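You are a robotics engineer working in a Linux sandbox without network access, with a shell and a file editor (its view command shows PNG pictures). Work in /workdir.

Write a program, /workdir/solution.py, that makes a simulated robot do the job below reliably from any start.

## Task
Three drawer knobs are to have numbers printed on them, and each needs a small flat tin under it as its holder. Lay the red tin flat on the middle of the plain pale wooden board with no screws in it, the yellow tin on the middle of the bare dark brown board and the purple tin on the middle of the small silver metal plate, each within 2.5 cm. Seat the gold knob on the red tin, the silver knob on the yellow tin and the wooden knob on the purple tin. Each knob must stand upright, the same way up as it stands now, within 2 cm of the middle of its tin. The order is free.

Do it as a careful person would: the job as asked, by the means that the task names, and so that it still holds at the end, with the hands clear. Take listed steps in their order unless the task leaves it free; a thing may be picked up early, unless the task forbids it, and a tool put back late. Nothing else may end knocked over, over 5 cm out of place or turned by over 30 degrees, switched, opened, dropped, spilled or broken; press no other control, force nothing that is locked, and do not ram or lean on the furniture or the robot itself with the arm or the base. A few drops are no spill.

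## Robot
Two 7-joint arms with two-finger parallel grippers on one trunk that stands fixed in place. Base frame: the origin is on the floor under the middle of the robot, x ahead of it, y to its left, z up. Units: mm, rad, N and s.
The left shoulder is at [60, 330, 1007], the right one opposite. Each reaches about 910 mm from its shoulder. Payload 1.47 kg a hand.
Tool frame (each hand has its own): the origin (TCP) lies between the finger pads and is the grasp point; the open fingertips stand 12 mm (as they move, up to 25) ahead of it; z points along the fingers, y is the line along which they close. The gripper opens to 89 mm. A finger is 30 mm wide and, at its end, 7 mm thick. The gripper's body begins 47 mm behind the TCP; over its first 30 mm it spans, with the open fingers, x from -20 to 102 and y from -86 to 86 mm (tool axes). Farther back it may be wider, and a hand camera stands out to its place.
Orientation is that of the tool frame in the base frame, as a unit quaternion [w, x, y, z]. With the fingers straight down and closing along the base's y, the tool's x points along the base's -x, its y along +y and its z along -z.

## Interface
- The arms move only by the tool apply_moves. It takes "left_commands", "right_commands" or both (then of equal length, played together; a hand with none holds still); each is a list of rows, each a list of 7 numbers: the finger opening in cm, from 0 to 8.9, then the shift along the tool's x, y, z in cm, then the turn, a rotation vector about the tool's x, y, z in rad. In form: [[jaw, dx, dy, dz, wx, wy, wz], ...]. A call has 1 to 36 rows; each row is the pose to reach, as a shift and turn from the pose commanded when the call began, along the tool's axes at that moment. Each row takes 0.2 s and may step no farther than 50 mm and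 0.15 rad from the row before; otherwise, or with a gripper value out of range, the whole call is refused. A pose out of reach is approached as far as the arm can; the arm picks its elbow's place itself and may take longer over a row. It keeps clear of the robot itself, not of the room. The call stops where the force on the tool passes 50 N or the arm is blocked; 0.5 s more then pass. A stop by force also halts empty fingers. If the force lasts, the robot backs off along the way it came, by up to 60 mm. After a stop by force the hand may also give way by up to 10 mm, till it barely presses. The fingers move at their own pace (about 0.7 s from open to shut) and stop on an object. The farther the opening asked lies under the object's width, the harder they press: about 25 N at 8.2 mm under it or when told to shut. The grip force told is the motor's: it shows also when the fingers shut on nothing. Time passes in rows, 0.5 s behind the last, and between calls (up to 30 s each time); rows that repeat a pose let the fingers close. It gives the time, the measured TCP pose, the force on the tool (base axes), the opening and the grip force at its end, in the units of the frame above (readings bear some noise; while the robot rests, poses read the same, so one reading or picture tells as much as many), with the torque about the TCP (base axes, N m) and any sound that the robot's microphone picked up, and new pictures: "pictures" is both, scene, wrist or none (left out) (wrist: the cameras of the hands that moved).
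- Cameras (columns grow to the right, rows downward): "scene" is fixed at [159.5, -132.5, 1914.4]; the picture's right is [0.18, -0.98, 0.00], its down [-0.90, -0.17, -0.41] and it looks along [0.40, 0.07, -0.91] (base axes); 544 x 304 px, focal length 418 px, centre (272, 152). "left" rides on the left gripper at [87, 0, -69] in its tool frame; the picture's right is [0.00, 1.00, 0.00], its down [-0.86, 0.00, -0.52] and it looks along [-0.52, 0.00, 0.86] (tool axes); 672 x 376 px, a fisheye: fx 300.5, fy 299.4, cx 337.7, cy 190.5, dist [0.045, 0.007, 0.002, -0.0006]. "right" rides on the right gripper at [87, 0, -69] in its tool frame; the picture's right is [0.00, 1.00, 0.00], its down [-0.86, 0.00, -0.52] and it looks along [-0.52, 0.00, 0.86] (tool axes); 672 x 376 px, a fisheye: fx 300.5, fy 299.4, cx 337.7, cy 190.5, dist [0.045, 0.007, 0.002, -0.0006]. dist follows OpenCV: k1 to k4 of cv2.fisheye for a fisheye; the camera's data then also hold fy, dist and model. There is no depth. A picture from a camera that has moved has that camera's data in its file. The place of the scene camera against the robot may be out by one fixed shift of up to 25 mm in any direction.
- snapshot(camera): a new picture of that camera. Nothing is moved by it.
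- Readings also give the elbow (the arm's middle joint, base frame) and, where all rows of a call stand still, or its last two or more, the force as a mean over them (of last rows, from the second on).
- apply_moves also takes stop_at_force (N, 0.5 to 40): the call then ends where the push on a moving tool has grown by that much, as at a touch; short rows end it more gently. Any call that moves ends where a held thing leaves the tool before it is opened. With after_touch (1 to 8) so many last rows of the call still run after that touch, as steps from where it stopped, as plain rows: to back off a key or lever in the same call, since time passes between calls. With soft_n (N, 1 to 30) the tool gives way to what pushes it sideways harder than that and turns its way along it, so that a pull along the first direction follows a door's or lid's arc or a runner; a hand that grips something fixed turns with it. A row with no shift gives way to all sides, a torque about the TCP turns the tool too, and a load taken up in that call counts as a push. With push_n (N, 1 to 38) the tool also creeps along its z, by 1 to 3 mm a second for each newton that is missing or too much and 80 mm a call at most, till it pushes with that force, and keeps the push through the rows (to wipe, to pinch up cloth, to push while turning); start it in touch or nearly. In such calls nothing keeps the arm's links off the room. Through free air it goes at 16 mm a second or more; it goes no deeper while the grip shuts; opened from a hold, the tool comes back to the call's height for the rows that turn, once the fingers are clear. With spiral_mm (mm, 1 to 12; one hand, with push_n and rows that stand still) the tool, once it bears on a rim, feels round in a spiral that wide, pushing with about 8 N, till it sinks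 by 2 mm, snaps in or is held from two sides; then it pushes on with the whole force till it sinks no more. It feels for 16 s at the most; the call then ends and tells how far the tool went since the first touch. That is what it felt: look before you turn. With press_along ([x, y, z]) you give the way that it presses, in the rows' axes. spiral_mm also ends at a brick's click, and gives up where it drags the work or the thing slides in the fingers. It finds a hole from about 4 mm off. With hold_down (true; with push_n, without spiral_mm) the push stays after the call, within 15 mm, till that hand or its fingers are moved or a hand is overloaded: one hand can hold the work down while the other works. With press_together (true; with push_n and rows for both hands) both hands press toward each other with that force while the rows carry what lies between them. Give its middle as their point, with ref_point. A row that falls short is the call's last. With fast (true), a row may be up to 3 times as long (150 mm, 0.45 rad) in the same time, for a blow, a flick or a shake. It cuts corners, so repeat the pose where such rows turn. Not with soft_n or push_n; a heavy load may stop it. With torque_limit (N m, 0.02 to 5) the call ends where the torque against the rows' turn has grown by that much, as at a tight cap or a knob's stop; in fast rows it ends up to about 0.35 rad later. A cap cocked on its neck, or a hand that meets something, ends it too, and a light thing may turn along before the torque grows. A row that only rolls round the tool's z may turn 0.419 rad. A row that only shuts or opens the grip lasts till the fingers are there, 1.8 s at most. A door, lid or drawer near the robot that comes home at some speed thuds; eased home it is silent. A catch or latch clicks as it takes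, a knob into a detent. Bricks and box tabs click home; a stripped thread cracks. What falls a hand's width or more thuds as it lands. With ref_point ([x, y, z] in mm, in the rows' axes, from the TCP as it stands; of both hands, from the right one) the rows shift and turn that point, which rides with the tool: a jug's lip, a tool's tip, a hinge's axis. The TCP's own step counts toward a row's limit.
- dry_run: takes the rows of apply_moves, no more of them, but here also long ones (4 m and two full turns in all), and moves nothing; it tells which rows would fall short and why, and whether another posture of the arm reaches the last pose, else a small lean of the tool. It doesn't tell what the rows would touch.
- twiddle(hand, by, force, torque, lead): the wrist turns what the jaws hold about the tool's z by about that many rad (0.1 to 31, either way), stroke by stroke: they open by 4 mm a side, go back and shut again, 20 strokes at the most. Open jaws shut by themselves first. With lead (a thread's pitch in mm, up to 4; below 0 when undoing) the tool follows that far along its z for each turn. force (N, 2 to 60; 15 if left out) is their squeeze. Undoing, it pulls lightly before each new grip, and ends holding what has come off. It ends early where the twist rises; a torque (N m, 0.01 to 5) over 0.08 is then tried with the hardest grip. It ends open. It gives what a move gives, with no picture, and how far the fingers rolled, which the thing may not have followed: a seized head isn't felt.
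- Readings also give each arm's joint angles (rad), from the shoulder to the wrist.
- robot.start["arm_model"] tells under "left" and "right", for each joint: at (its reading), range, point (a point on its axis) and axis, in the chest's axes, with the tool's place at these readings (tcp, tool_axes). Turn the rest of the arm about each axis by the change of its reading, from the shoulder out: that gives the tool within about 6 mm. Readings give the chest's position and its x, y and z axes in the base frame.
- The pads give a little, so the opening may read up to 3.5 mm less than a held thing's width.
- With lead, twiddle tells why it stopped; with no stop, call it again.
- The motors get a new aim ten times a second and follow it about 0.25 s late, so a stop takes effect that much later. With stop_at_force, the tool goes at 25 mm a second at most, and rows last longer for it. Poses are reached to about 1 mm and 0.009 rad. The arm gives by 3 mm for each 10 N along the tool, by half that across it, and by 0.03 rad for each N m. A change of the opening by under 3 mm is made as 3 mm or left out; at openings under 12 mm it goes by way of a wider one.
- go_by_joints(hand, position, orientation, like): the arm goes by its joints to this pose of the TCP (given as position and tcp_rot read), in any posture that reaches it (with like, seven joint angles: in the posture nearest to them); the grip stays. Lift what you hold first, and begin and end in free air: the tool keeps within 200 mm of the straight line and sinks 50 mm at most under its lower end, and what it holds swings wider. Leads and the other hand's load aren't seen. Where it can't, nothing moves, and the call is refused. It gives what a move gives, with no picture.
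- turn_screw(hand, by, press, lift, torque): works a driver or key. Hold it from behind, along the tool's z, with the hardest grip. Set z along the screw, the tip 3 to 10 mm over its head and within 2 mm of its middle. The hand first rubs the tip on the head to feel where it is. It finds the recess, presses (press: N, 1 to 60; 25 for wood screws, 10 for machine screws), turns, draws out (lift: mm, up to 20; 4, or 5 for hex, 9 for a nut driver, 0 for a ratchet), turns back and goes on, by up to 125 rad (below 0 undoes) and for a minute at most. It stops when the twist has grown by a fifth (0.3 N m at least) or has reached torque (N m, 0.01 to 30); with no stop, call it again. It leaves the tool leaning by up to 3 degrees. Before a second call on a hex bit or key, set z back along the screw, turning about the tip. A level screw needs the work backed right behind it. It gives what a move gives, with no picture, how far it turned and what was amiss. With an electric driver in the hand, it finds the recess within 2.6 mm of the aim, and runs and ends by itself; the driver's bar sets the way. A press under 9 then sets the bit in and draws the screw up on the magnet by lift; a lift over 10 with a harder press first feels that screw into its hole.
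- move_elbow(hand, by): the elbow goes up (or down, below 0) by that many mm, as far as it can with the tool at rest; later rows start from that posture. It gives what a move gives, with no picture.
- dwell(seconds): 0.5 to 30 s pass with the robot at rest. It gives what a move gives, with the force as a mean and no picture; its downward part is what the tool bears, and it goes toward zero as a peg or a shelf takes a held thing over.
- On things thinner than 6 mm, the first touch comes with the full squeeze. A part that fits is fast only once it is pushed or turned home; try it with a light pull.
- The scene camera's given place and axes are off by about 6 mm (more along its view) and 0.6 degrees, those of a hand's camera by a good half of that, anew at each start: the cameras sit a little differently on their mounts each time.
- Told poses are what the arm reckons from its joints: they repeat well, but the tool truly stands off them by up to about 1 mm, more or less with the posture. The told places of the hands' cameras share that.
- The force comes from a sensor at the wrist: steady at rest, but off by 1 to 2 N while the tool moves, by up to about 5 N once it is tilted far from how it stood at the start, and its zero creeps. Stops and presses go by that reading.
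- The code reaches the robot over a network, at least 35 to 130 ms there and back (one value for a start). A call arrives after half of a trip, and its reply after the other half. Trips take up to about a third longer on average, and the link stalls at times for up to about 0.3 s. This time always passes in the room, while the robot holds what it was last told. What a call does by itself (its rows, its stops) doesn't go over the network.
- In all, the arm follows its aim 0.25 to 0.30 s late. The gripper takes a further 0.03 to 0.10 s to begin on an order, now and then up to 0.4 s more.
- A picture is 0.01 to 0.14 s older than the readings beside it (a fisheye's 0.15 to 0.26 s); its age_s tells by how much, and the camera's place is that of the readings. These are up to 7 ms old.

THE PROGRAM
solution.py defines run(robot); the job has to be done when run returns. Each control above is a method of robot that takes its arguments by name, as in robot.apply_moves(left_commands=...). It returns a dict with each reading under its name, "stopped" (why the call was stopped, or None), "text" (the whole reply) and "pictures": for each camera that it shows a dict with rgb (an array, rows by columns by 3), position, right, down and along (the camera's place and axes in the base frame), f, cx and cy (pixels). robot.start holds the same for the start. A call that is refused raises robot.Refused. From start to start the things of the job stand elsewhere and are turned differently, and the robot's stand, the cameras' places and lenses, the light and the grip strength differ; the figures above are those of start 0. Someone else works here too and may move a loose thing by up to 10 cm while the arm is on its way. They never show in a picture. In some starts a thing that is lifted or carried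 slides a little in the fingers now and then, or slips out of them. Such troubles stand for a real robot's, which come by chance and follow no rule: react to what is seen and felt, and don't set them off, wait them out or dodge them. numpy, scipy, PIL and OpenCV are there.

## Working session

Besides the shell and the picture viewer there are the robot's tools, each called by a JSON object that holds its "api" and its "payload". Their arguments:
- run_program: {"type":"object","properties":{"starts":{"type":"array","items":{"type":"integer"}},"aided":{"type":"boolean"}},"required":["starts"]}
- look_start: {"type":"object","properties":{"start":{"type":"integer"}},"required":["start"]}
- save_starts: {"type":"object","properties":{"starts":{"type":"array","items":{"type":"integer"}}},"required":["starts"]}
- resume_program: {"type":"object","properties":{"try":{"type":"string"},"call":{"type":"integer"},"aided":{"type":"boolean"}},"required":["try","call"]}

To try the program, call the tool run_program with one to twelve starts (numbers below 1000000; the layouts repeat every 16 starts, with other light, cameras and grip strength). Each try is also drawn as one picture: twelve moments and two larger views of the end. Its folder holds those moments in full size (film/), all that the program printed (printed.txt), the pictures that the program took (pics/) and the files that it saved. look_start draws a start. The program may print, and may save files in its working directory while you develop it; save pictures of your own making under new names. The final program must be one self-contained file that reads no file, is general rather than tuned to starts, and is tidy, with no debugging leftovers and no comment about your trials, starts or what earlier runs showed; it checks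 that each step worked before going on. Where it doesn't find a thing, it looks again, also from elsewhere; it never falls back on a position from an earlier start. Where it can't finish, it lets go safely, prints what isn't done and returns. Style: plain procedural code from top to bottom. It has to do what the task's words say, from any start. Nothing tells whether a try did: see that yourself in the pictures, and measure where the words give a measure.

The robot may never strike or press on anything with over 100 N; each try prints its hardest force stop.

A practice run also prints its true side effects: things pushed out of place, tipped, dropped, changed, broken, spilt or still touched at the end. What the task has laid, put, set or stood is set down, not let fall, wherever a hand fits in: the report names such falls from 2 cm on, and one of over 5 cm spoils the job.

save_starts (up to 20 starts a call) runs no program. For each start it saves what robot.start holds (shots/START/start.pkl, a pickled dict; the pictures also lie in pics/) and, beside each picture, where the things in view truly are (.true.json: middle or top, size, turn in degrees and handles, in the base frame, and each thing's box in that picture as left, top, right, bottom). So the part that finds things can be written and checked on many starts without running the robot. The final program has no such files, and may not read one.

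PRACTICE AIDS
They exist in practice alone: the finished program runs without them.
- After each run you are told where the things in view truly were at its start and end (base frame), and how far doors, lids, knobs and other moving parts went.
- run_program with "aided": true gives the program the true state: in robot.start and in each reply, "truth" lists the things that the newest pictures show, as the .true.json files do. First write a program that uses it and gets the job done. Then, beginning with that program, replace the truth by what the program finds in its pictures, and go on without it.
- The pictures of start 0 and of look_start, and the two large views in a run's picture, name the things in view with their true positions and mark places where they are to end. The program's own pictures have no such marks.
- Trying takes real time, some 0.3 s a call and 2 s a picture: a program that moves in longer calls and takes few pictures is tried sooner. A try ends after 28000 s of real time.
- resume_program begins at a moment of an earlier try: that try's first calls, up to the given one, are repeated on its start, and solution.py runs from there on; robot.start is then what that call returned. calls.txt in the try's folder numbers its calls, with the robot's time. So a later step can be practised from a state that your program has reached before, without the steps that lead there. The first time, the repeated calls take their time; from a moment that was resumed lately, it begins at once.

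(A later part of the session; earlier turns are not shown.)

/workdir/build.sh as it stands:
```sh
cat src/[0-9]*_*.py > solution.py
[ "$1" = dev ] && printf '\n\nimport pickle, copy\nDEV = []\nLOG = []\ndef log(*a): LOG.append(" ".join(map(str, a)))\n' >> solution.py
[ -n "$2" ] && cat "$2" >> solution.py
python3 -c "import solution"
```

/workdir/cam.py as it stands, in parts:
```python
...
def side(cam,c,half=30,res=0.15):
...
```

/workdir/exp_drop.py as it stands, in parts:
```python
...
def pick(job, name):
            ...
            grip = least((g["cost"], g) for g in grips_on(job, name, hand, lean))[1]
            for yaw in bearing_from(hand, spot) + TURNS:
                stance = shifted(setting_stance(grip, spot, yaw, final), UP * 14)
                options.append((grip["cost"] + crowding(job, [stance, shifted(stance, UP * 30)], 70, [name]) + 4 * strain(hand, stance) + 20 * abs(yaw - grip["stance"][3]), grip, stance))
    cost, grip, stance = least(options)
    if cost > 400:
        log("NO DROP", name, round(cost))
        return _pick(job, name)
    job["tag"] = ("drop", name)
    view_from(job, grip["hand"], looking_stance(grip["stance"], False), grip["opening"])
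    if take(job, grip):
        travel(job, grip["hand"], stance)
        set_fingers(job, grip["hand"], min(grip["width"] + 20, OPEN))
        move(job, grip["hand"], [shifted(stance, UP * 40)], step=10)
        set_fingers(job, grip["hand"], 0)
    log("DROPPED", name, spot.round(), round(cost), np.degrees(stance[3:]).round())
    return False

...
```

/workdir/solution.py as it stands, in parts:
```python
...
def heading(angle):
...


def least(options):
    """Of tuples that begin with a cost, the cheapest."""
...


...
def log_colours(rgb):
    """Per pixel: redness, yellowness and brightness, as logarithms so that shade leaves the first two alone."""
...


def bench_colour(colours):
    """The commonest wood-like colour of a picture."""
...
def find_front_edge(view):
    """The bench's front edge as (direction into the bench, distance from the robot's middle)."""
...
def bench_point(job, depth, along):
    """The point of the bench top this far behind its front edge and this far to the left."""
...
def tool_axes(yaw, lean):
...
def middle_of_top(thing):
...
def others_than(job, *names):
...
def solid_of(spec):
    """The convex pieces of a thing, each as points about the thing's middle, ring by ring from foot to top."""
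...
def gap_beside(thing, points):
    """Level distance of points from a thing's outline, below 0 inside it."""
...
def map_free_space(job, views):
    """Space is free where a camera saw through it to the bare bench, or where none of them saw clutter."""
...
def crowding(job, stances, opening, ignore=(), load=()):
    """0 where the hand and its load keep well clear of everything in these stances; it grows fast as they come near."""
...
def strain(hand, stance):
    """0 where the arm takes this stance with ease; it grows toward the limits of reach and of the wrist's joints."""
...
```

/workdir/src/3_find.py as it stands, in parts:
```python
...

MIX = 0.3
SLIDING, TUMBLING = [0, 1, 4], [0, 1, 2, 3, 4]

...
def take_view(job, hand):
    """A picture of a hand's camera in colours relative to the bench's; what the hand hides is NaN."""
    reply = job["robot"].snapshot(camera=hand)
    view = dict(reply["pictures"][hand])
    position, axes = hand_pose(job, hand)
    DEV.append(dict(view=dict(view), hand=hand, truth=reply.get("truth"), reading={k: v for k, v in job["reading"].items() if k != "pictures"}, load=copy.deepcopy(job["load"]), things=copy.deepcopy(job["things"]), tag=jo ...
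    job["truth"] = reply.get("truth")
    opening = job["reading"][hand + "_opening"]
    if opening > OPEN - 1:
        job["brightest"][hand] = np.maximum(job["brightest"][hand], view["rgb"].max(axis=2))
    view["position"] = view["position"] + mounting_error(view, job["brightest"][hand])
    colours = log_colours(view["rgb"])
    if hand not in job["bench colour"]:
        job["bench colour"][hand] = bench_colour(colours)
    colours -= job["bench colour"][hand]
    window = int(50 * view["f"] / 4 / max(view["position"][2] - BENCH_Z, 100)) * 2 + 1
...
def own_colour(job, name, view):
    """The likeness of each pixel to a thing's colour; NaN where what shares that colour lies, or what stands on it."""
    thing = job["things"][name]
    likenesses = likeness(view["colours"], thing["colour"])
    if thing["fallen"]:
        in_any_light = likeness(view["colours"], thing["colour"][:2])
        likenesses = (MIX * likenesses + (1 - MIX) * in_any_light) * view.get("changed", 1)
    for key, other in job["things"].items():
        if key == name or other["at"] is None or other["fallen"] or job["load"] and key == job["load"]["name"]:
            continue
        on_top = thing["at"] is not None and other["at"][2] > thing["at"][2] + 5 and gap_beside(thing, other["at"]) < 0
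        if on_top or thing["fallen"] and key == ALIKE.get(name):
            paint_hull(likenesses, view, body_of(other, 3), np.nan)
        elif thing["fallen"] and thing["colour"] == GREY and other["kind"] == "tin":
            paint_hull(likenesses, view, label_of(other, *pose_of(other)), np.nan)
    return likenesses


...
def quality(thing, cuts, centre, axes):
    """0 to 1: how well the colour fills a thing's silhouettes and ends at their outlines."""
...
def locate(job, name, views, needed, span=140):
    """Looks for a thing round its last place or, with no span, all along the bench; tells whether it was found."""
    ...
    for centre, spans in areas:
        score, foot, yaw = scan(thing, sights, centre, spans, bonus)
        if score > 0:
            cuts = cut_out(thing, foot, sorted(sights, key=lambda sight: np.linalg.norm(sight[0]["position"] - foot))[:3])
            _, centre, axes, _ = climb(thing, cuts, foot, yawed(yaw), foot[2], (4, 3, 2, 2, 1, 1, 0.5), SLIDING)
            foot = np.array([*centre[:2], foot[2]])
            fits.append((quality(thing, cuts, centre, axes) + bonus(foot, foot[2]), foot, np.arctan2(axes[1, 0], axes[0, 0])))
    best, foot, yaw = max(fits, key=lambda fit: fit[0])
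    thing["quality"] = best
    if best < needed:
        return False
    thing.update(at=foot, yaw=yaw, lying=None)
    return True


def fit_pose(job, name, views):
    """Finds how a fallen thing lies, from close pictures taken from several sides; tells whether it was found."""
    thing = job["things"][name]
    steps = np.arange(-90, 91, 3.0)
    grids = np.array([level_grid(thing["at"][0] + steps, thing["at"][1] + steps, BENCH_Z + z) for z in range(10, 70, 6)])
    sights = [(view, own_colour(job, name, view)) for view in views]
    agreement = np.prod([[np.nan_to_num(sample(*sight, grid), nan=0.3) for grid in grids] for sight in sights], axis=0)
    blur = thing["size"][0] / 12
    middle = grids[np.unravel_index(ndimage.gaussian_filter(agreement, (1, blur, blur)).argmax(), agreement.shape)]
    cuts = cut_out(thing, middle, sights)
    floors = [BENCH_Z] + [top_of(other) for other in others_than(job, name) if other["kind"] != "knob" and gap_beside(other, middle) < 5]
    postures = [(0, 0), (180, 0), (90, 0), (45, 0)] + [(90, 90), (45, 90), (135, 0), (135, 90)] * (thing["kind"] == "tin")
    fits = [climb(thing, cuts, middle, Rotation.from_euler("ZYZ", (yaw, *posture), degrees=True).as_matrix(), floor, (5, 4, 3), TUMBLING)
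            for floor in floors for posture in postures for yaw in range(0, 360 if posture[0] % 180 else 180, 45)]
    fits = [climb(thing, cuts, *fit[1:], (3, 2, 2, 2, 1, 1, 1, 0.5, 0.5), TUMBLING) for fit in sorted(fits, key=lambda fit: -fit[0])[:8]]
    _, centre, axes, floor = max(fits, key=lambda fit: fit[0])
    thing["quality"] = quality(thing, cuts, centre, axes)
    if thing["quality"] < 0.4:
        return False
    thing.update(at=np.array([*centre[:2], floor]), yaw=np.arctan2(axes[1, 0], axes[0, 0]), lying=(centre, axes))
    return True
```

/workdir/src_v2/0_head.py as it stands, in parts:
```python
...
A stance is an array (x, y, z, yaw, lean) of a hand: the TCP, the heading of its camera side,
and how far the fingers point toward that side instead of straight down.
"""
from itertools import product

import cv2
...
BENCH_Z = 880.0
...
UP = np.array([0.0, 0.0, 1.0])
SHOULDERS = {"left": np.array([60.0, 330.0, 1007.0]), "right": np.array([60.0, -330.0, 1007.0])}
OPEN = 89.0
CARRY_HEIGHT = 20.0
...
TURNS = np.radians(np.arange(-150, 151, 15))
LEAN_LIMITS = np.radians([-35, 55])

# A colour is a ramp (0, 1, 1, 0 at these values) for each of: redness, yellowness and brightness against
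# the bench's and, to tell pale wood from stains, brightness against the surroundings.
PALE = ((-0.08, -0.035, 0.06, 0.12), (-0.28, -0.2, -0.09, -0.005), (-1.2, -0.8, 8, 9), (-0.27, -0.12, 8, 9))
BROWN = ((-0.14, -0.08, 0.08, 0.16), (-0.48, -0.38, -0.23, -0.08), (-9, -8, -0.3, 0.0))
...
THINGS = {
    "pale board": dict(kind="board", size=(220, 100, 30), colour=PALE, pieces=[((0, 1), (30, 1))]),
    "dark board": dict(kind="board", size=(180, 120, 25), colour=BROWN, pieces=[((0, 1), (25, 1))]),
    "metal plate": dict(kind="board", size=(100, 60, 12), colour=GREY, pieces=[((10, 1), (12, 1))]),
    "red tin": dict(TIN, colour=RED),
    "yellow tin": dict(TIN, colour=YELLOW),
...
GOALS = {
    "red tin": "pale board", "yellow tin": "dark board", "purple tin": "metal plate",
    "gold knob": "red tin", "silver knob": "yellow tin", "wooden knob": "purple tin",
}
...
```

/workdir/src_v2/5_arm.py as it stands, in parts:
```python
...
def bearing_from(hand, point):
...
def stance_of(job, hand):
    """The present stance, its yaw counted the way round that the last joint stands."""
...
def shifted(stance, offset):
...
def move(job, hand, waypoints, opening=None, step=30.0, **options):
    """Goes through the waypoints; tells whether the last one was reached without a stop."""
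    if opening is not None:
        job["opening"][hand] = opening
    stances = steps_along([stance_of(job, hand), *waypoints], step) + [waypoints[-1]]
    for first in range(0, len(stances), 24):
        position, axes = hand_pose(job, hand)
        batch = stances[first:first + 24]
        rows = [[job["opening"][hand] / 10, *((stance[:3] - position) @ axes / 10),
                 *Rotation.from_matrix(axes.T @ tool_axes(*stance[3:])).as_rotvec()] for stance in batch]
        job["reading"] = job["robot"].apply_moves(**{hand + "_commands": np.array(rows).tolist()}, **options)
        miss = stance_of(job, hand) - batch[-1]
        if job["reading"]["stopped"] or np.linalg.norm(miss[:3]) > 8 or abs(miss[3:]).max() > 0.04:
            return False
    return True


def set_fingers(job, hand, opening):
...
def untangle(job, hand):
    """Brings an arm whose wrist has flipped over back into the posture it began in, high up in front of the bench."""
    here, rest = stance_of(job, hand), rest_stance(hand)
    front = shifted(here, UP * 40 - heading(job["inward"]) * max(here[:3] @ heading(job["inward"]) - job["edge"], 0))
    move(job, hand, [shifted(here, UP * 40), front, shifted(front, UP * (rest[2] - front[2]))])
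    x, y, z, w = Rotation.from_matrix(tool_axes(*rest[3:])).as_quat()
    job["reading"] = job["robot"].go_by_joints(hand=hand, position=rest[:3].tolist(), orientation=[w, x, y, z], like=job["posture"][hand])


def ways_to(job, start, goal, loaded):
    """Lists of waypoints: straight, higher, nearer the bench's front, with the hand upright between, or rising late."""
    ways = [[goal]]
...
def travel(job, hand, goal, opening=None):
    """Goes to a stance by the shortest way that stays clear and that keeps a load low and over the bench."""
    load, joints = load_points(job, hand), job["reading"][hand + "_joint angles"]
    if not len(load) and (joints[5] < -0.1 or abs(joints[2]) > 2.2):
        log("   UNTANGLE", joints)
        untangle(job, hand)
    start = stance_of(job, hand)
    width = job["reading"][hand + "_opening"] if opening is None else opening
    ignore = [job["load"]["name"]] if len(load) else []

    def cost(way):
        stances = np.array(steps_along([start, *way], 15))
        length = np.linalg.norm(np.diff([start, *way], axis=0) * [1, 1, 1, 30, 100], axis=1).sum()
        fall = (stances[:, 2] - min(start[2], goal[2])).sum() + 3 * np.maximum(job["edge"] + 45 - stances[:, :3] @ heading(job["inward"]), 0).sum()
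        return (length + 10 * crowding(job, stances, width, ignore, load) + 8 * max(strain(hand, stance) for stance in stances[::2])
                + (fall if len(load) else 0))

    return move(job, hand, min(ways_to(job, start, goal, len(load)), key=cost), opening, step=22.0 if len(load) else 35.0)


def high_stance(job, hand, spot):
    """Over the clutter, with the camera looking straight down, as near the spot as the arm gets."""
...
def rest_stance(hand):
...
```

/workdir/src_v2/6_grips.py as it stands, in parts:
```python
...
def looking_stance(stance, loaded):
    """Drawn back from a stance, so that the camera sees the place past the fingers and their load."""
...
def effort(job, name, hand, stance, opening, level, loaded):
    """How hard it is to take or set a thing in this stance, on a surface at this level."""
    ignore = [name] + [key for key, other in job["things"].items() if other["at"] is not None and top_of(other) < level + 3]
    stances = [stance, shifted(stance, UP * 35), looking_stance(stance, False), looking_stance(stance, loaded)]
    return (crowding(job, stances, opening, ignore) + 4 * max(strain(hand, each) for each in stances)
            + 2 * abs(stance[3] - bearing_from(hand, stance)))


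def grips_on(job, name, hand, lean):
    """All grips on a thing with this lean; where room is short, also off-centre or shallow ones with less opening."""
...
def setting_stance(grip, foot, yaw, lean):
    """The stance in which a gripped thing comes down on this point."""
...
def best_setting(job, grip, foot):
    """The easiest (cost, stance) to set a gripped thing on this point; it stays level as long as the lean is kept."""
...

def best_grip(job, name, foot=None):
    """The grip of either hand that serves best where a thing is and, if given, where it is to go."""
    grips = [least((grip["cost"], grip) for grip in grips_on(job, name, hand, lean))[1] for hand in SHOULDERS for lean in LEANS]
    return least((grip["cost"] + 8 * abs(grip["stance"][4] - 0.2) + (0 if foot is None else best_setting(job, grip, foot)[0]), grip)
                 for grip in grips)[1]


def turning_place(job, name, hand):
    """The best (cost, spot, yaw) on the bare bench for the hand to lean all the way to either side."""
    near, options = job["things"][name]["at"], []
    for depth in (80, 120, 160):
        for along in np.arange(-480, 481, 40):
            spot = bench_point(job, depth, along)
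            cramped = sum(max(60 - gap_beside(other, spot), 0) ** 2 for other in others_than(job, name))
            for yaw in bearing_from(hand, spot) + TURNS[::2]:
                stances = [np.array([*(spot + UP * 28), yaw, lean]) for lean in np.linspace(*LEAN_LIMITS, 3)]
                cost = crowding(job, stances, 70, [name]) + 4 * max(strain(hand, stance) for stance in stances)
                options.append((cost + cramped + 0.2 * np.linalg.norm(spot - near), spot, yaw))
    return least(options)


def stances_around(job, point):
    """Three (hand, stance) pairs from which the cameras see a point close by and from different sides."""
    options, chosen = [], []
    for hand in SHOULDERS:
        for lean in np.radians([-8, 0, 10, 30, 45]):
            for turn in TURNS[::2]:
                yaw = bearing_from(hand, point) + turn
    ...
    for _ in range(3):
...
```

```bash
cd /workdir; grep -rh "short\|reach" runs/00[1-6]*/printed.txt 2>/dev/null | cut -c1-250 | head -5
```

```text
left hand out of reach, approached as far as the arm can: row 2 (row 2: the arm would meet the robot's body; short by 6.0 mm and 0.14 rad)
dict_keys(['stopped', 'text', 'time', 'left_position', 'left_tcp_rot', 'left_wrist_force', 'left_moment', 'left_opening', 'left_gripper_force', 'left_joint angles', 'left_elbow', 'left hand out of reach, approached as far as the arm can', 'right_posi
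left hand out of reach, approached as far as the arm can: row 1 (row 1: the arm would meet the robot's body; short by 19.0 mm and 0.087 rad)
{'stopped': None, 'text': "left hand would fall short: row 1, 2 (row 1: the arm would meet the robot's body; short by 50.0 mm and 0.0 rad; another posture of the arm reaches the last pose)", 'left hand would fall short': "row 1, 2 (row 1: the arm wou
{'stopped': None, 'text': "left hand would fall short: row 1 (row 1: the arm would meet the robot's body; short by 50.0 mm and 0.0 rad; another posture of the arm reaches the last pose)", 'left hand would fall short': "row 1 (row 1: the arm would mee
```

```bash
cd /workdir
cat > exp_short.py <<'EOF'
def run(robot):
    job = {"robot": robot, "reading": robot.start, "opening": dict.fromkeys(SHOULDERS, OPEN)}
    move(job, "left", [shifted(stance_of(job, "left"), UP * 40), rest_stance("left")])
    ok = move(job, "left", [shifted(rest_stance("left"), [400, 300, 0])])
    print(ok, job["reading"]["left_position"], job["reading"]["stopped"], job["reading"]["text"][:330])
    r = robot.apply_moves(left_commands=[[8.9, 0, 4, 0, 0, 0, 0]] * 3)
    print(r["left_position"], r["text"][:100])
EOF
sh build.sh dev exp_short.py
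```

```text
(no output)
```

{"api": "run_program", "payload": {"starts": [0], "aided": true}}

```text
start 0: the program ran to its end; ended at 13 s after 4 calls; force stops 0; side effects: none; picture: runs/013_start0/film.png
truly, at the start (base frame, mm): seed tin middle [510.0, 80.0, 887.0], turned 0.0 degrees; trim board middle [643.0, 40.0, 895.0], turned 0.0 degrees; spare drawer knob middle [670.0, 134.0, 894.0], turned -10.0 degrees; seed tin middle [612.0, -248.0, 887.0], turned 89.0 degrees; walnut board middle [676.0, -434.0, 892.0], turned -114.0 degrees; spare drawer knob middle [677.0, -178.0, 894.0], turned -53.0 degrees; seed tin middle [636.0, 376.0, 887.0], turned 104.0 degrees; aluminum plate middle [609.0, 271.0, 886.0], turned 61.0 degrees; knob middle [543.0, 168.0, 893.0], turned 99.0 degrees; cordless drill chuck middle [768.0, -146.0, 1107.0], turned to 0.0 degrees (shut 0.0, open 360.0)
truly, at the end (base frame, mm): seed tin middle [510.0, 80.0, 887.0], turned 0.0 degrees; trim board middle [643.0, 40.0, 895.0], turned 0.0 degrees; spare drawer knob middle [670.0, 134.0, 894.0], turned -10.0 degrees; seed tin middle [612.0, -248.0, 887.0], turned 89.0 degrees; walnut board middle [676.0, -434.0, 892.0], turned -114.0 degrees; spare drawer knob middle [677.0, -178.0, 894.0], turned -53.0 degrees; seed tin middle [636.0, 376.0, 887.0], turned 104.0 degrees; aluminum plate middle [609.0, 271.0, 886.0], turned 61.0 degrees; knob middle [543.0, 168.0, 893.0], turned 99.0 degrees; lid middle [820.0, 530.0, 1090.0], turned -90.0 degrees; water bottle middle [820.0, 530.0, 986.0], turned -90.0 degrees; lawn mower safety bail middle [590.0, 871.0, 968.0], turned to -0.0 degrees (shut 0.0, open 28.0); yellow sponge middle [800.0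, 425.0, 900.0]; cordless drill chuck middle [768.0, -146.0, 1107.0], turned to 0.0 degrees (shut 0.0, open 360.0)
truly, parts that move: cordless drill chuck turns from 0 (shut) to 360 (open) degrees: 0 at the start, 0 to 0 on the way, 0 at the end; lawn mower safety bail turns from 0 (shut) to 28 (open) degrees: -0 at the start, -0 to -0 on the way, -0 at the end
False [629.1, 616.8, 1205.0] None time: 11.8
left_position: [629.1, 616.8, 1205.0]
left_tcp_rot: [-0.002, 0.989, -0.001, 0.151]
left_wrist_force: [-0.2, -0.1, -0.1]
left_moment: [0.02, -0.04, 0.0]
left_opening: 88.9
left_gripper_force: 0.1
left_joint angles: [-0.421, 0.71, -0.421, 0.407, 0.476, 1.794, -0.548]
left_elbow: [259.1, 443.1, 1198.2]
left hand out of r
[628.8, 577.0, 1204.7] time: 13.2
left_position: [628.8, 577.0, 1204.7]
left_tcp_rot: [-0.001, 0.989, -0.001, 0.15]
left_wr
```

```bash
cd /workdir && python3 - <<'EOF'
def sub(path, a, b):
    s=open(path).read(); assert s.count(a)==1,(path,a,s.count(a)); open(path,'w').write(s.replace(a,b))
f='src/3_find.py'
sub(f,'MIX = 0.3\n','')
sub(f,'(MIX * likenesses + (1 - MIX) * in_any_light)','(0.3 * likenesses + 0.7 * in_any_light)')
s=open(f).read(); a=s.index('    DEV.append('); b=s.index('    opening = job["reading"][hand + "_opening"]'); open(f,'w').write(s[:a]+s[b:])
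sub(f,'''    reply = job["robot"].snapshot(camera=hand)
    view = dict(reply["pictures"][hand])
''','''    view = dict(job["robot"].snapshot(camera=hand)["pictures"][hand])
''')
sub(f,'''    thing["quality"] = best
''','')
sub(f,'''    thing["quality"] = quality(thing, cuts, centre, axes)
    if thing["quality"] < 0.4:
''','''    if quality(thing, cuts, centre, axes) < 0.4:
''')
sub(f,'''def fit_pose(job, name, views):''','''def recognise(job, name, view):
    """Finds a thing in a close picture, by a clear match near its last place or by a faint one right there."""
    return locate(job, name, [view], 0.55) or locate(job, name, [view], 0.35, span=12)


def fit_pose(job, name, views):''')

f='src/5_arm.py'
sub(f,'''        rows = [[job["opening"][hand] / 10, *((stance[:3] - position) @ axes / 10),
                 *Rotation.from_matrix(axes.T @ tool_axes(*stance[3:])).as_rotvec()] for stance in batch]
        job["reading"] = job["robot"].apply_moves(**{hand + "_commands": np.array(rows).tolist()}, **options)
''','''        rows = np.array([[*((stance[:3] - position) @ axes / 10), *Rotation.from_matrix(axes.T @ tool_axes(*stance[3:])).as_rotvec()]
                         for stance in batch])
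        lead_in = np.linspace(0, rows[0], int(np.linalg.norm(rows[0, 3:]) / 0.13) + 2)[1:-1]
        rows = [[job["opening"][hand] / 10, *row] for row in lead_in.tolist() + rows.tolist()]
        job["reading"] = job["robot"].apply_moves(**{hand + "_commands": rows}, **options)
''')
sub(f,'''        log("   UNTANGLE", joints)
''','')
sub(f,'''    job["reading"] = job["robot"].go_by_joints(hand=hand, position=rest[:3].tolist(), orientation=[w, x, y, z], like=job["posture"][hand])
''','''    try:
        job["reading"] = job["robot"].go_by_joints(hand=hand, position=rest[:3].tolist(), orientation=[w, x, y, z], like=job["posture"][hand])
    except job["robot"].Refused:
        move(job, hand, [rest])
''')
sub(f,'''    start = stance_of(job, hand)
    width =''','''    start, job["aim"] = stance_of(job, hand), (hand, goal)
    width =''')

f='src/6_grips.py'
sub(f,'''    """How hard it is to take or set a thing in this stance, on a surface at this level."""''','''    """How hard it is to take or set a thing in this stance, on a surface at this level; failed stances count against it."""''')
sub(f,'''    return (crowding(job, stances, opening, ignore) + 4 * max(strain(hand, each) for each in stances)
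            + 2 * abs(stance[3] - bearing_from(hand, stance)))
''','''    failures = sum(side == hand and np.linalg.norm((stance - aim) * [1, 1, 1, 300, 300]) < 130 for side, aim in job["failed aims"])
    return (crowding(job, stances, opening, ignore) + 4 * max(strain(hand, each) for each in stances)
            + 2 * abs(stance[3] - bearing_from(hand, stance)) + 100 * failures)
''')
sub(f,'''def best_grip(job, name, foot=None):
    """The grip of either hand that serves best where a thing is and, if given, where it is to go."""''','''def best_grip(job, name, foot):
    """The grip of either hand that serves best both where a thing is and at the point where it is to go."""''')
sub(f,'''    return least((grip["cost"] + 8 * abs(grip["stance"][4] - 0.2) + (0 if foot is None else best_setting(job, grip, foot)[0]), grip)
                 for grip in grips)[1]
''','''    return least((grip["cost"] + 8 * abs(grip["stance"][4] - 0.2) + best_setting(job, grip, foot)[0], grip) for grip in grips)[1]
''')
s=open(f).read(); a=s.index('def turning_place('); b=s.index('def stances_around(')
open(f,'w').write(s[:a]+'''def turning_place(job, name, hand, turn):
    """The best (cost, spot, yaw) on the bare bench for the hand, turned this far, to lean all the way to either side."""
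    options = []
    for depth, along in product((80, 120, 160), range(-480, 481, 40)):
        spot = bench_point(job, depth, along)
        yaw = bearing_from(hand, spot) + turn
        stances = [np.array([*(spot + UP * 28), yaw, lean]) for lean in np.linspace(*LEAN_LIMITS, 3)]
        cost = crowding(job, stances, 70, [name]) + 4 * max(strain(hand, stance) for stance in stances)
        cramped = sum(max(60 - gap_beside(other, spot), 0) ** 2 for other in others_than(job, name))
        options.append((cost + cramped + 0.2 * np.linalg.norm(spot - job["things"][name]["at"]), spot, yaw))
    return least(options)


def best_turn(job, name):
    """The (grip, spot, setting stance) that bring a fallen thing nearest to upright by a change of the hand's lean."""
    up, options = job["things"][name]["lying"][1][:, 2], []
    for hand in SHOULDERS:
        places = [turning_place(job, name, hand, turn) for turn in TURNS[::2]]
        for lean in np.linspace(*LEAN_LIMITS, 10):
            for grip in grips_on(job, name, hand, lean):
                wanted = lean + np.arctan2(up @ heading(grip["stance"][3]), up[2])
                final = np.clip(wanted, *LEAN_LIMITS)
                options += [(cost + grip["cost"] + 200 * abs(wanted - final) + 60 * (yaw - grip["stance"][3]) ** 2, grip, spot, yaw, final)
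                            for cost, spot, yaw in places]
    _, grip, spot, yaw, final = least(options)
    return grip, spot, setting_stance(grip, spot, yaw, final)


'''+s[b:])
EOF
cat > src/7_job.py <<'EOF'


# ---------------------------------------------------------------- looking

def bring(job, hand, stance, opening=OPEN):
    """Brings an empty hand to a stance, with the other one out of its way; tells whether it got there."""
    if job["working"] not in (None, hand):
        travel(job, job["working"], rest_stance(job["working"]))
    job["working"] = hand
    return travel(job, hand, stance, opening)


def view_from(job, hand, stance):
    bring(job, hand, stance)
    return take_view(job, hand)


def survey(job):
    """Pictures the bench's front strip from above, finds the things and maps the free space.

    While a thing is missing, each survey looks from other spots. One that fell is sought in what has changed.
    """
    depth, shift = SURVEY_LINES[job["vain surveys"] % len(SURVEY_LINES)]
    views = []
    for along in np.linspace(450, -450, 7) * (-1 if job["working"] == "right" else 1) + shift:
        spot = bench_point(job, depth, along)
        hand = min(SHOULDERS, key=lambda side: np.linalg.norm(spot - SHOULDERS[side]))
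        view = view_from(job, hand, high_stance(job, hand, spot))
        change = abs(view["colours"] - job["first colours"].setdefault((depth, along), view["colours"]))[..., :3] * [1, 1, 0.5]
        view["changed"] = cv2.morphologyEx((change.max(axis=2) > 0.07).astype(np.uint8), cv2.MORPH_OPEN, np.ones((3, 3)))
        views.append(view)
    for name, thing in job["things"].items():
        if thing["at"] is None:
            locate(job, name, views, 0.35)
        elif not (thing["fallen"] or locate(job, name, views, 0.35) or locate(job, name, views, 0.55, span=None)):
            thing.update(dict(at=None) if thing["kind"] == "board" else dict(fallen=True))
    job["vain surveys"] = job["vain surveys"] + 1 if len(others_than(job)) < len(THINGS) else 0
    map_free_space(job, views)


# ---------------------------------------------------------------- taking and setting down

def holds(job):
    load = job["load"]
    return load is not None and job["reading"][load["hand"] + "_opening"] > load["width"] - 6


def take(job, grip):
    """From its looking stance, lowers the open fingers round a thing, shuts them on it and lifts it."""
    hand, stance, thing = grip["hand"], grip["stance"], job["things"][grip["name"]]
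    above = shifted(stance, UP * 35)
    if not move(job, hand, [above], grip["opening"], step=15):
        return False
    move(job, hand, [stance], step=5, stop_at_force=6)
    width = set_fingers(job, hand, 0) if stance_of(job, hand)[2] < stance[2] + 6 else 0
    if width < 8 or not thing["fallen"] and abs(width - grip["width"]) > 4:
        set_fingers(job, hand, grip["opening"])
        move(job, hand, [above], step=10)
        thing["fallen"] = True
        return False
    job["load"] = dict(grip, width=width)
    return move(job, hand, [shifted(stance, UP * CARRY_HEIGHT)], step=8) and holds(job)


def lower(job, stance):
    """Lowers the load toward a stance; tells whether it was felt to come to rest while still held."""
    hand = job["load"]["hand"]
    for _ in range(2):
        if move(job, hand, [shifted(stance, -UP * 6)], step=1.5, stop_at_force=2.5) or not holds(job):
            return False
        if stance_of(job, hand)[2] < stance[2] + 3:
            break
    return True


def let_go(job, foot):
    """Opens the fingers over this point and draws them up clear."""
    load, job["load"] = job["load"], None
    stance, thing = stance_of(job, load["hand"]), job["things"][load["name"]]
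    thing.update(at=foot, yaw=thing["yaw"] + stance[3] - load["stance"][3], lying=None)
    set_fingers(job, load["hand"], min(load["width"] + 20, OPEN))
    move(job, load["hand"], [shifted(stance, UP * 35)], step=8)


def free_hand(job):
    """After a failed step: a load that is still held is set down where it was taken; either way it has to be looked at."""
    load = job["load"]
    if holds(job):
        travel(job, load["hand"], shifted(load["stance"], UP * CARRY_HEIGHT))
    if holds(job):
        here = stance_of(job, load["hand"])
        lower(job, shifted(here, UP * (load["stance"][2] - here[2])))
    job["things"][load["name"]]["fallen"] = True
    let_go(job, np.array([*stance_of(job, load["hand"])[:2], BENCH_Z]))


# ---------------------------------------------------------------- the job

def pick(job, name):
    """Looks at a thing from close by, following it if it has been moved, and takes it."""
    thing, support = job["things"][name], job["things"][GOALS[name]]
    for _ in range(4):
        grip, expected = best_grip(job, name, middle_of_top(support)), thing["at"]
        hand, (yaw, lean) = grip["hand"], grip["stance"][3:]
        if not (bring(job, hand, looking_stance(grip["stance"], False), grip["opening"]) and recognise(job, name, take_view(job, hand))):
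            return False
        grips = [(each["cost"], each) for each in grips_on(job, name, hand, lean) if abs(each["stance"][3] - yaw) < 0.22]
        if grips and np.linalg.norm(thing["at"] - expected) < 12:
            return take(job, least(grips)[1])
    return False


def place(job, name):
    """Carries the load to its support, looks where that is now, sets the load on its middle and looks at the result."""
    thing, support, hand = job["things"][name], job["things"][GOALS[name]], job["load"]["hand"]
    for _ in range(4):
        stance, expected = best_setting(job, job["load"], middle_of_top(support))[1], support["at"]
        if not (travel(job, hand, looking_stance(stance, True)) and holds(job) and recognise(job, GOALS[name], take_view(job, hand))):
            return False
        if np.linalg.norm(support["at"] - expected) < 20:
            break
    else:
        return False
    support["at"] = (support["at"] + expected) / 2
    foot = middle_of_top(support)
    stance = setting_stance(job["load"], foot, *stance[3:])
    if not (move(job, hand, [shifted(stance, UP * CARRY_HEIGHT)], step=12) and lower(job, stance)):
        return False
    let_go(job, foot)
    move(job, hand, [looking_stance(stance, False)], step=15)
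    thing["fallen"] = not locate(job, name, [take_view(job, hand)], 0.5) or np.linalg.norm(thing["at"] - foot) > 9
    return not thing["fallen"]


def stand_up(job, name):
    """Looks how a fallen thing lies and, unless it is upright, turns it toward upright on a bare spot of the bench."""
    thing = job["things"][name]
    if not fit_pose(job, name, [view_from(job, hand, stance) for hand, stance in stances_around(job, thing["at"])]):
        thing.update(at=None, lying=None)
        return False
    if thing["lying"][1][2, 2] > np.cos(np.radians(8 if thing["kind"] == "tin" else 30)):
        thing.update(fallen=False, lying=None)
        return True
    grip, spot, stance = best_turn(job, name)
    if not (bring(job, grip["hand"], looking_stance(grip["stance"], False), grip["opening"]) and take(job, grip)
            and travel(job, grip["hand"], shifted(stance, UP * CARRY_HEIGHT)) and lower(job, stance)):
        return False
    let_go(job, spot)
    return True


def is_done(job, name):
    thing, support = job["things"][name], job["things"][GOALS[name]]
    if thing["at"] is None or support["at"] is None or thing["fallen"] or support["fallen"]:
        return False
    miss = thing["at"] - middle_of_top(support)
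    return np.linalg.norm(miss[:2]) < (17 if thing["kind"] == "tin" else 13) and abs(miss[2]) < 4


def is_due(job, name):
    """Whether a thing is yet to be moved, is known where it is, and has its support ready."""
    support = GOALS[name]
    ready = is_done(job, support) if support in GOALS else job["things"][support]["at"] is not None
    return ready and job["things"][name]["at"] is not None and not is_done(job, name)


def stack_all(job):
    """Moves what is due, and surveys after any failed step and at the end, till a survey shows all in place."""
    tries = dict.fromkeys(GOALS, 0)
    for _ in range(MOST_SURVEYS):
        survey(job)
        if all(is_done(job, name) for name in GOALS) or job["vain surveys"] > len(SURVEY_LINES):
            return
        while due := [name for name in GOALS if is_due(job, name) and tries[name] < MOST_TRIES]:
            name = due[0]
            tries[name] += 1
            if not (stand_up(job, name) if job["things"][name]["fallen"] else pick(job, name) and place(job, name)):
                job["failed aims"].append(job["aim"])
                if job["load"]:
                    free_hand(job)
                break


def run(robot):
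    scene = dict(robot.start["pictures"]["scene"])
    scene["colours"] = log_colours(scene["rgb"])
    scene["colours"] -= bench_colour(scene["colours"])
    inward, edge = find_front_edge(scene)
    job = {
        "robot": robot, "reading": robot.start, "inward": inward, "edge": edge,
        "things": {name: dict(spec, solid=solid_of(spec), at=None, yaw=0.0, fallen=False, lying=None) for name, spec in THINGS.items()},
        "working": None, "load": None, "opening": dict.fromkeys(SHOULDERS, OPEN), "posture": {}, "aim": None, "failed aims": [],
        "vain surveys": 0, "first colours": {}, "bench colour": {},
        "brightest": {hand: robot.start["pictures"][hand]["rgb"].max(axis=2) for hand in SHOULDERS},
    }
    map_free_space(job, [])
    try:
        for hand in SHOULDERS:
            start, rest = stance_of(job, hand), rest_stance(hand)
            move(job, hand, [shifted(start, UP * (rest[2] - start[2])), rest])
            job["posture"][hand] = job["reading"][hand + "_joint angles"]
        stack_all(job)
    except robot.Refused as refusal:
        print("A move was refused:", refusal)
        if job["load"]:
            free_hand(job)
    if job["working"]:
        travel(job, job["working"], rest_stance(job["working"]))
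    for name, support in GOALS.items():
        if not is_done(job, name):
            print(f"Not done: the {name} is not on the middle of the {support}.")
EOF
python3 - <<'EOF'
f='/workdir/src/0_head.py'; s=open(f).read()
s=s.replace('LEAN_LIMITS = np.radians([-35, 55])\n','LEAN_LIMITS = np.radians([-35, 55])\nSURVEY_LINES = [(180, 0), (130, 55), (210, -55)]\nMOST_SURVEYS = 14\nMOST_TRIES = 12\n')
open(f,'w').write(s)
EOF
cat > dev_wrap.py <<'EOF'


# ---- dev only: logging wrappers
import pickle, copy
DEV, LOG, STATE = [], [], dict(tag=None, q=[])
def log(*a): LOG.append(" ".join(map(str, a)))
def _wrap(name, before=None, after=None):
    inner = globals()[name]
    def outer(*a, **k):
        memo = before and before(*a, **k)
        result = inner(*a, **k)
        if after: after(result, memo, *a, **k)
        return result
    globals()[name] = outer
def _tag(kind): return lambda job, name=None, *a, **k: STATE.update(tag=(kind, GOALS[name] if kind == "place" else name))
class _Spy:
    def __init__(s, robot, job): s.robot, s.job = robot, job
    def snapshot(s, camera):
        reply, job = s.robot.snapshot(camera=camera), s.job
        job["truth"] = reply.get("truth")
        DEV.append(dict(view=dict(reply["pictures"][camera]), hand=camera, truth=reply.get("truth"), reading={k: v for k, v in job["reading"].items() if k != "pictures"},
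                        load=copy.deepcopy(job["load"]), things=copy.deepcopy(job["things"]), tag=STATE["tag"]))
        return reply
def _spy(job, hand): job["robot"] = _Spy(job["robot"], job)
def _unspy(r, m, job, hand): job["robot"] = job["robot"].robot
_wrap("take_view", _spy, _unspy)
_wrap("quality", after=lambda r, m, *a: STATE["q"].append(r))
def _located(r, last, job, name, views, needed, span=140):
    t = job["things"][name]; t["quality"] = q = max(STATE["q"] + [0])
    d = np.linalg.norm(t["at"] - last) if last is not None and t["at"] is not None else 0
    if not r or d > 12 or q < 0.5: log("   LOCATE", STATE["tag"], name, r, "q %.2f need %.2f moved %.0f" % (q, needed, d), last if last is None else last.round(), t["at"] if t["at"] is None else t["at"].round())
_wrap("locate", lambda job, name, *a, **k: (STATE.update(q=[]), job["things"][name]["at"])[1], _located)
def _posed(r, m, job, name, views):
    t = job["things"][name]; t["quality"] = STATE["q"][-1]
    log("   POSE", name, r, "q %.2f" % t["quality"], *([t["lying"][0].round(), "tilt", round(np.degrees(np.arccos(min(t["lying"][1][2, 2], 1))))] if r else []))
_wrap("fit_pose", after=_posed)
_wrap("survey", _tag("survey"), lambda r, m, job: log("survey q", [round(float(t.get("quality", 0)), 2) for t in job["things"].values()], [n for n, t in job["things"].items() if t["at"] is None or t["fallen"]]))
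def _failed(r, m, job, name):
    if not r: log("   FAILED", name, STATE["tag"], job["reading"]["stopped"], [job["reading"][h + "_opening"] for h in SHOULDERS])
_wrap("pick", _tag("pick"), _failed); _wrap("place", _tag("place"), _failed); _wrap("stand_up", _tag("around"), _failed)
_wrap("let_go", lambda job, foot: STATE.update(tag=("check", job["load"]["name"])))
_wrap("best_grip", after=lambda g, m, job, name, foot: log("plan", name, g["hand"], round(g["cost"]), np.degrees(g["stance"][3:]).round(), g["opening"]))
_wrap("best_turn", after=lambda r, m, job, name: (STATE.update(tag=("turn", name)), log("   TURN", r[0]["hand"], round(r[0]["cost"]), np.degrees([*r[0]["stance"][3:], *r[2][3:]]).round(), r[1].round())))
_wrap("lower", after=lambda r, m, job, stance: log("   set", r, np.degrees(stance[3:]).round(), (stance_of(job, job["load"]["hand"]) - stance)[:3].round(1)))
_wrap("untangle", lambda job, hand: log("   UNTANGLE", job["reading"][hand + "_joint angles"]))
_wrap("travel", after=lambda r, m, job, hand, goal, *a: r or log("   SHORT", hand, STATE["tag"], goal[:3].round(), np.degrees(goal[3:]).round(), (stance_of(job, hand) - goal).round(2), job["reading"]["stopped"], job["reading"][hand + "_joint angles"]))
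_run = run
def run(robot):
    try:
        _run(robot)
    finally:
        pickle.dump(DEV, open("dev.pkl", "wb"))
        open("log.txt", "w").write("\n".join(LOG))
EOF
cat > build.sh <<'EOF'
cat src/[0-9]*_*.py > solution.py
[ "$1" = dev ] && cat dev_wrap.py >> solution.py
[ -n "$2" ] && cat "$2" >> solution.py
python3 -c "import solution"
EOF
sed -i 's/job\["tag"\] = ("drop", name)/STATE["tag"] = ("drop", name)/; s/view_from(job, grip\["hand"\], looking_stance(grip\["stance"\], False), grip\["opening"\])/bring(job, grip["hand"], looking_stance(grip["stance"], False), grip["opening"])/' exp_drop.py
sh build.sh dev && python3 -m pyflakes solution.py 2>/dev/null; df -h /workdir | tail -1; du -sh runs
```

```text
/dev/vda        252G  3.1G   79G   4% /
1.6G	runs
```

```bash
cd /workdir && python3 - <<'EOF'
def sub(path, a, b):
    s=open(path).read(); assert s.count(a)==1,(path,a,s.count(a)); open(path,'w').write(s.replace(a,b))
f='src/7_job.py'
sub(f,'''        change = abs(view["colours"] - job["first colours"].setdefault((depth, along), view["colours"]))[..., :3] * [1, 1, 0.5]
        view["changed"] = cv2.morphologyEx((change.max(axis=2) > 0.07).astype(np.uint8), cv2.MORPH_OPEN, np.ones((3, 3)))
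''','''        first = job["first views"].setdefault((depth, along), view)
        if first is not view:
            change = (abs(view["colours"] - first["colours"])[..., :3] > [0.07, 0.07, 0.14]).any(axis=2)
            view["changed"] = ndimage.binary_opening(change, np.ones((3, 3)))
''')
sub(f,'"first colours": {}','"first views": {}')
s=open(f).read(); a=s.index('def is_due('); b=s.index('def run(')
open(f,'w').write(s[:a]+'''def next_due(job):
    """The first thing that is yet to be moved, is known where it is and has its support ready; else None."""
    for name, support in GOALS.items():
        thing = job["things"][name]
        ready = is_done(job, support) if support in GOALS else job["things"][support]["at"] is not None
        if ready and thing["at"] is not None and thing["tries"] < MOST_TRIES and not is_done(job, name):
            return name
    return None


def stack_all(job):
    """Moves what is due, and surveys after any failed step and at the end, till a survey leaves nothing to do."""
    for _ in range(MOST_SURVEYS):
        survey(job)
        if next_due(job) is None and not 0 < job["vain surveys"] <= len(SURVEY_LINES):
            return
        while name := next_due(job):
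            thing = job["things"][name]
            thing["tries"] += 1
            if not (stand_up(job, name) if thing["fallen"] else pick(job, name) and place(job, name)):
                job["failed aims"].append(job["aim"])
                thing["fallen"] = thing["fallen"] or thing["tries"] > 1
                if job["load"]:
                    free_hand(job)
                break


'''+s[b:])
sub(f,'''        "things": {name: dict(spec, solid=solid_of(spec), at=None, yaw=0.0, fallen=False, lying=None) for name, spec in THINGS.items()},
''','''        "things": {name: dict(spec, solid=solid_of(spec), at=None, yaw=0.0, fallen=False, lying=None, tries=0)
                   for name, spec in THINGS.items()},
''')
sub('src/0_head.py','''and how far the fingers point toward that side instead of straight down.
''','''and how far the fingers point toward that side instead of straight down.
A thing is "at" the middle of its foot. It counts as "fallen" while it may not be upright;
"lying" then holds its middle and axes, once they have been seen.
''')
EOF
sh build.sh dev exp_drop.py
```

```text
(no output)
```

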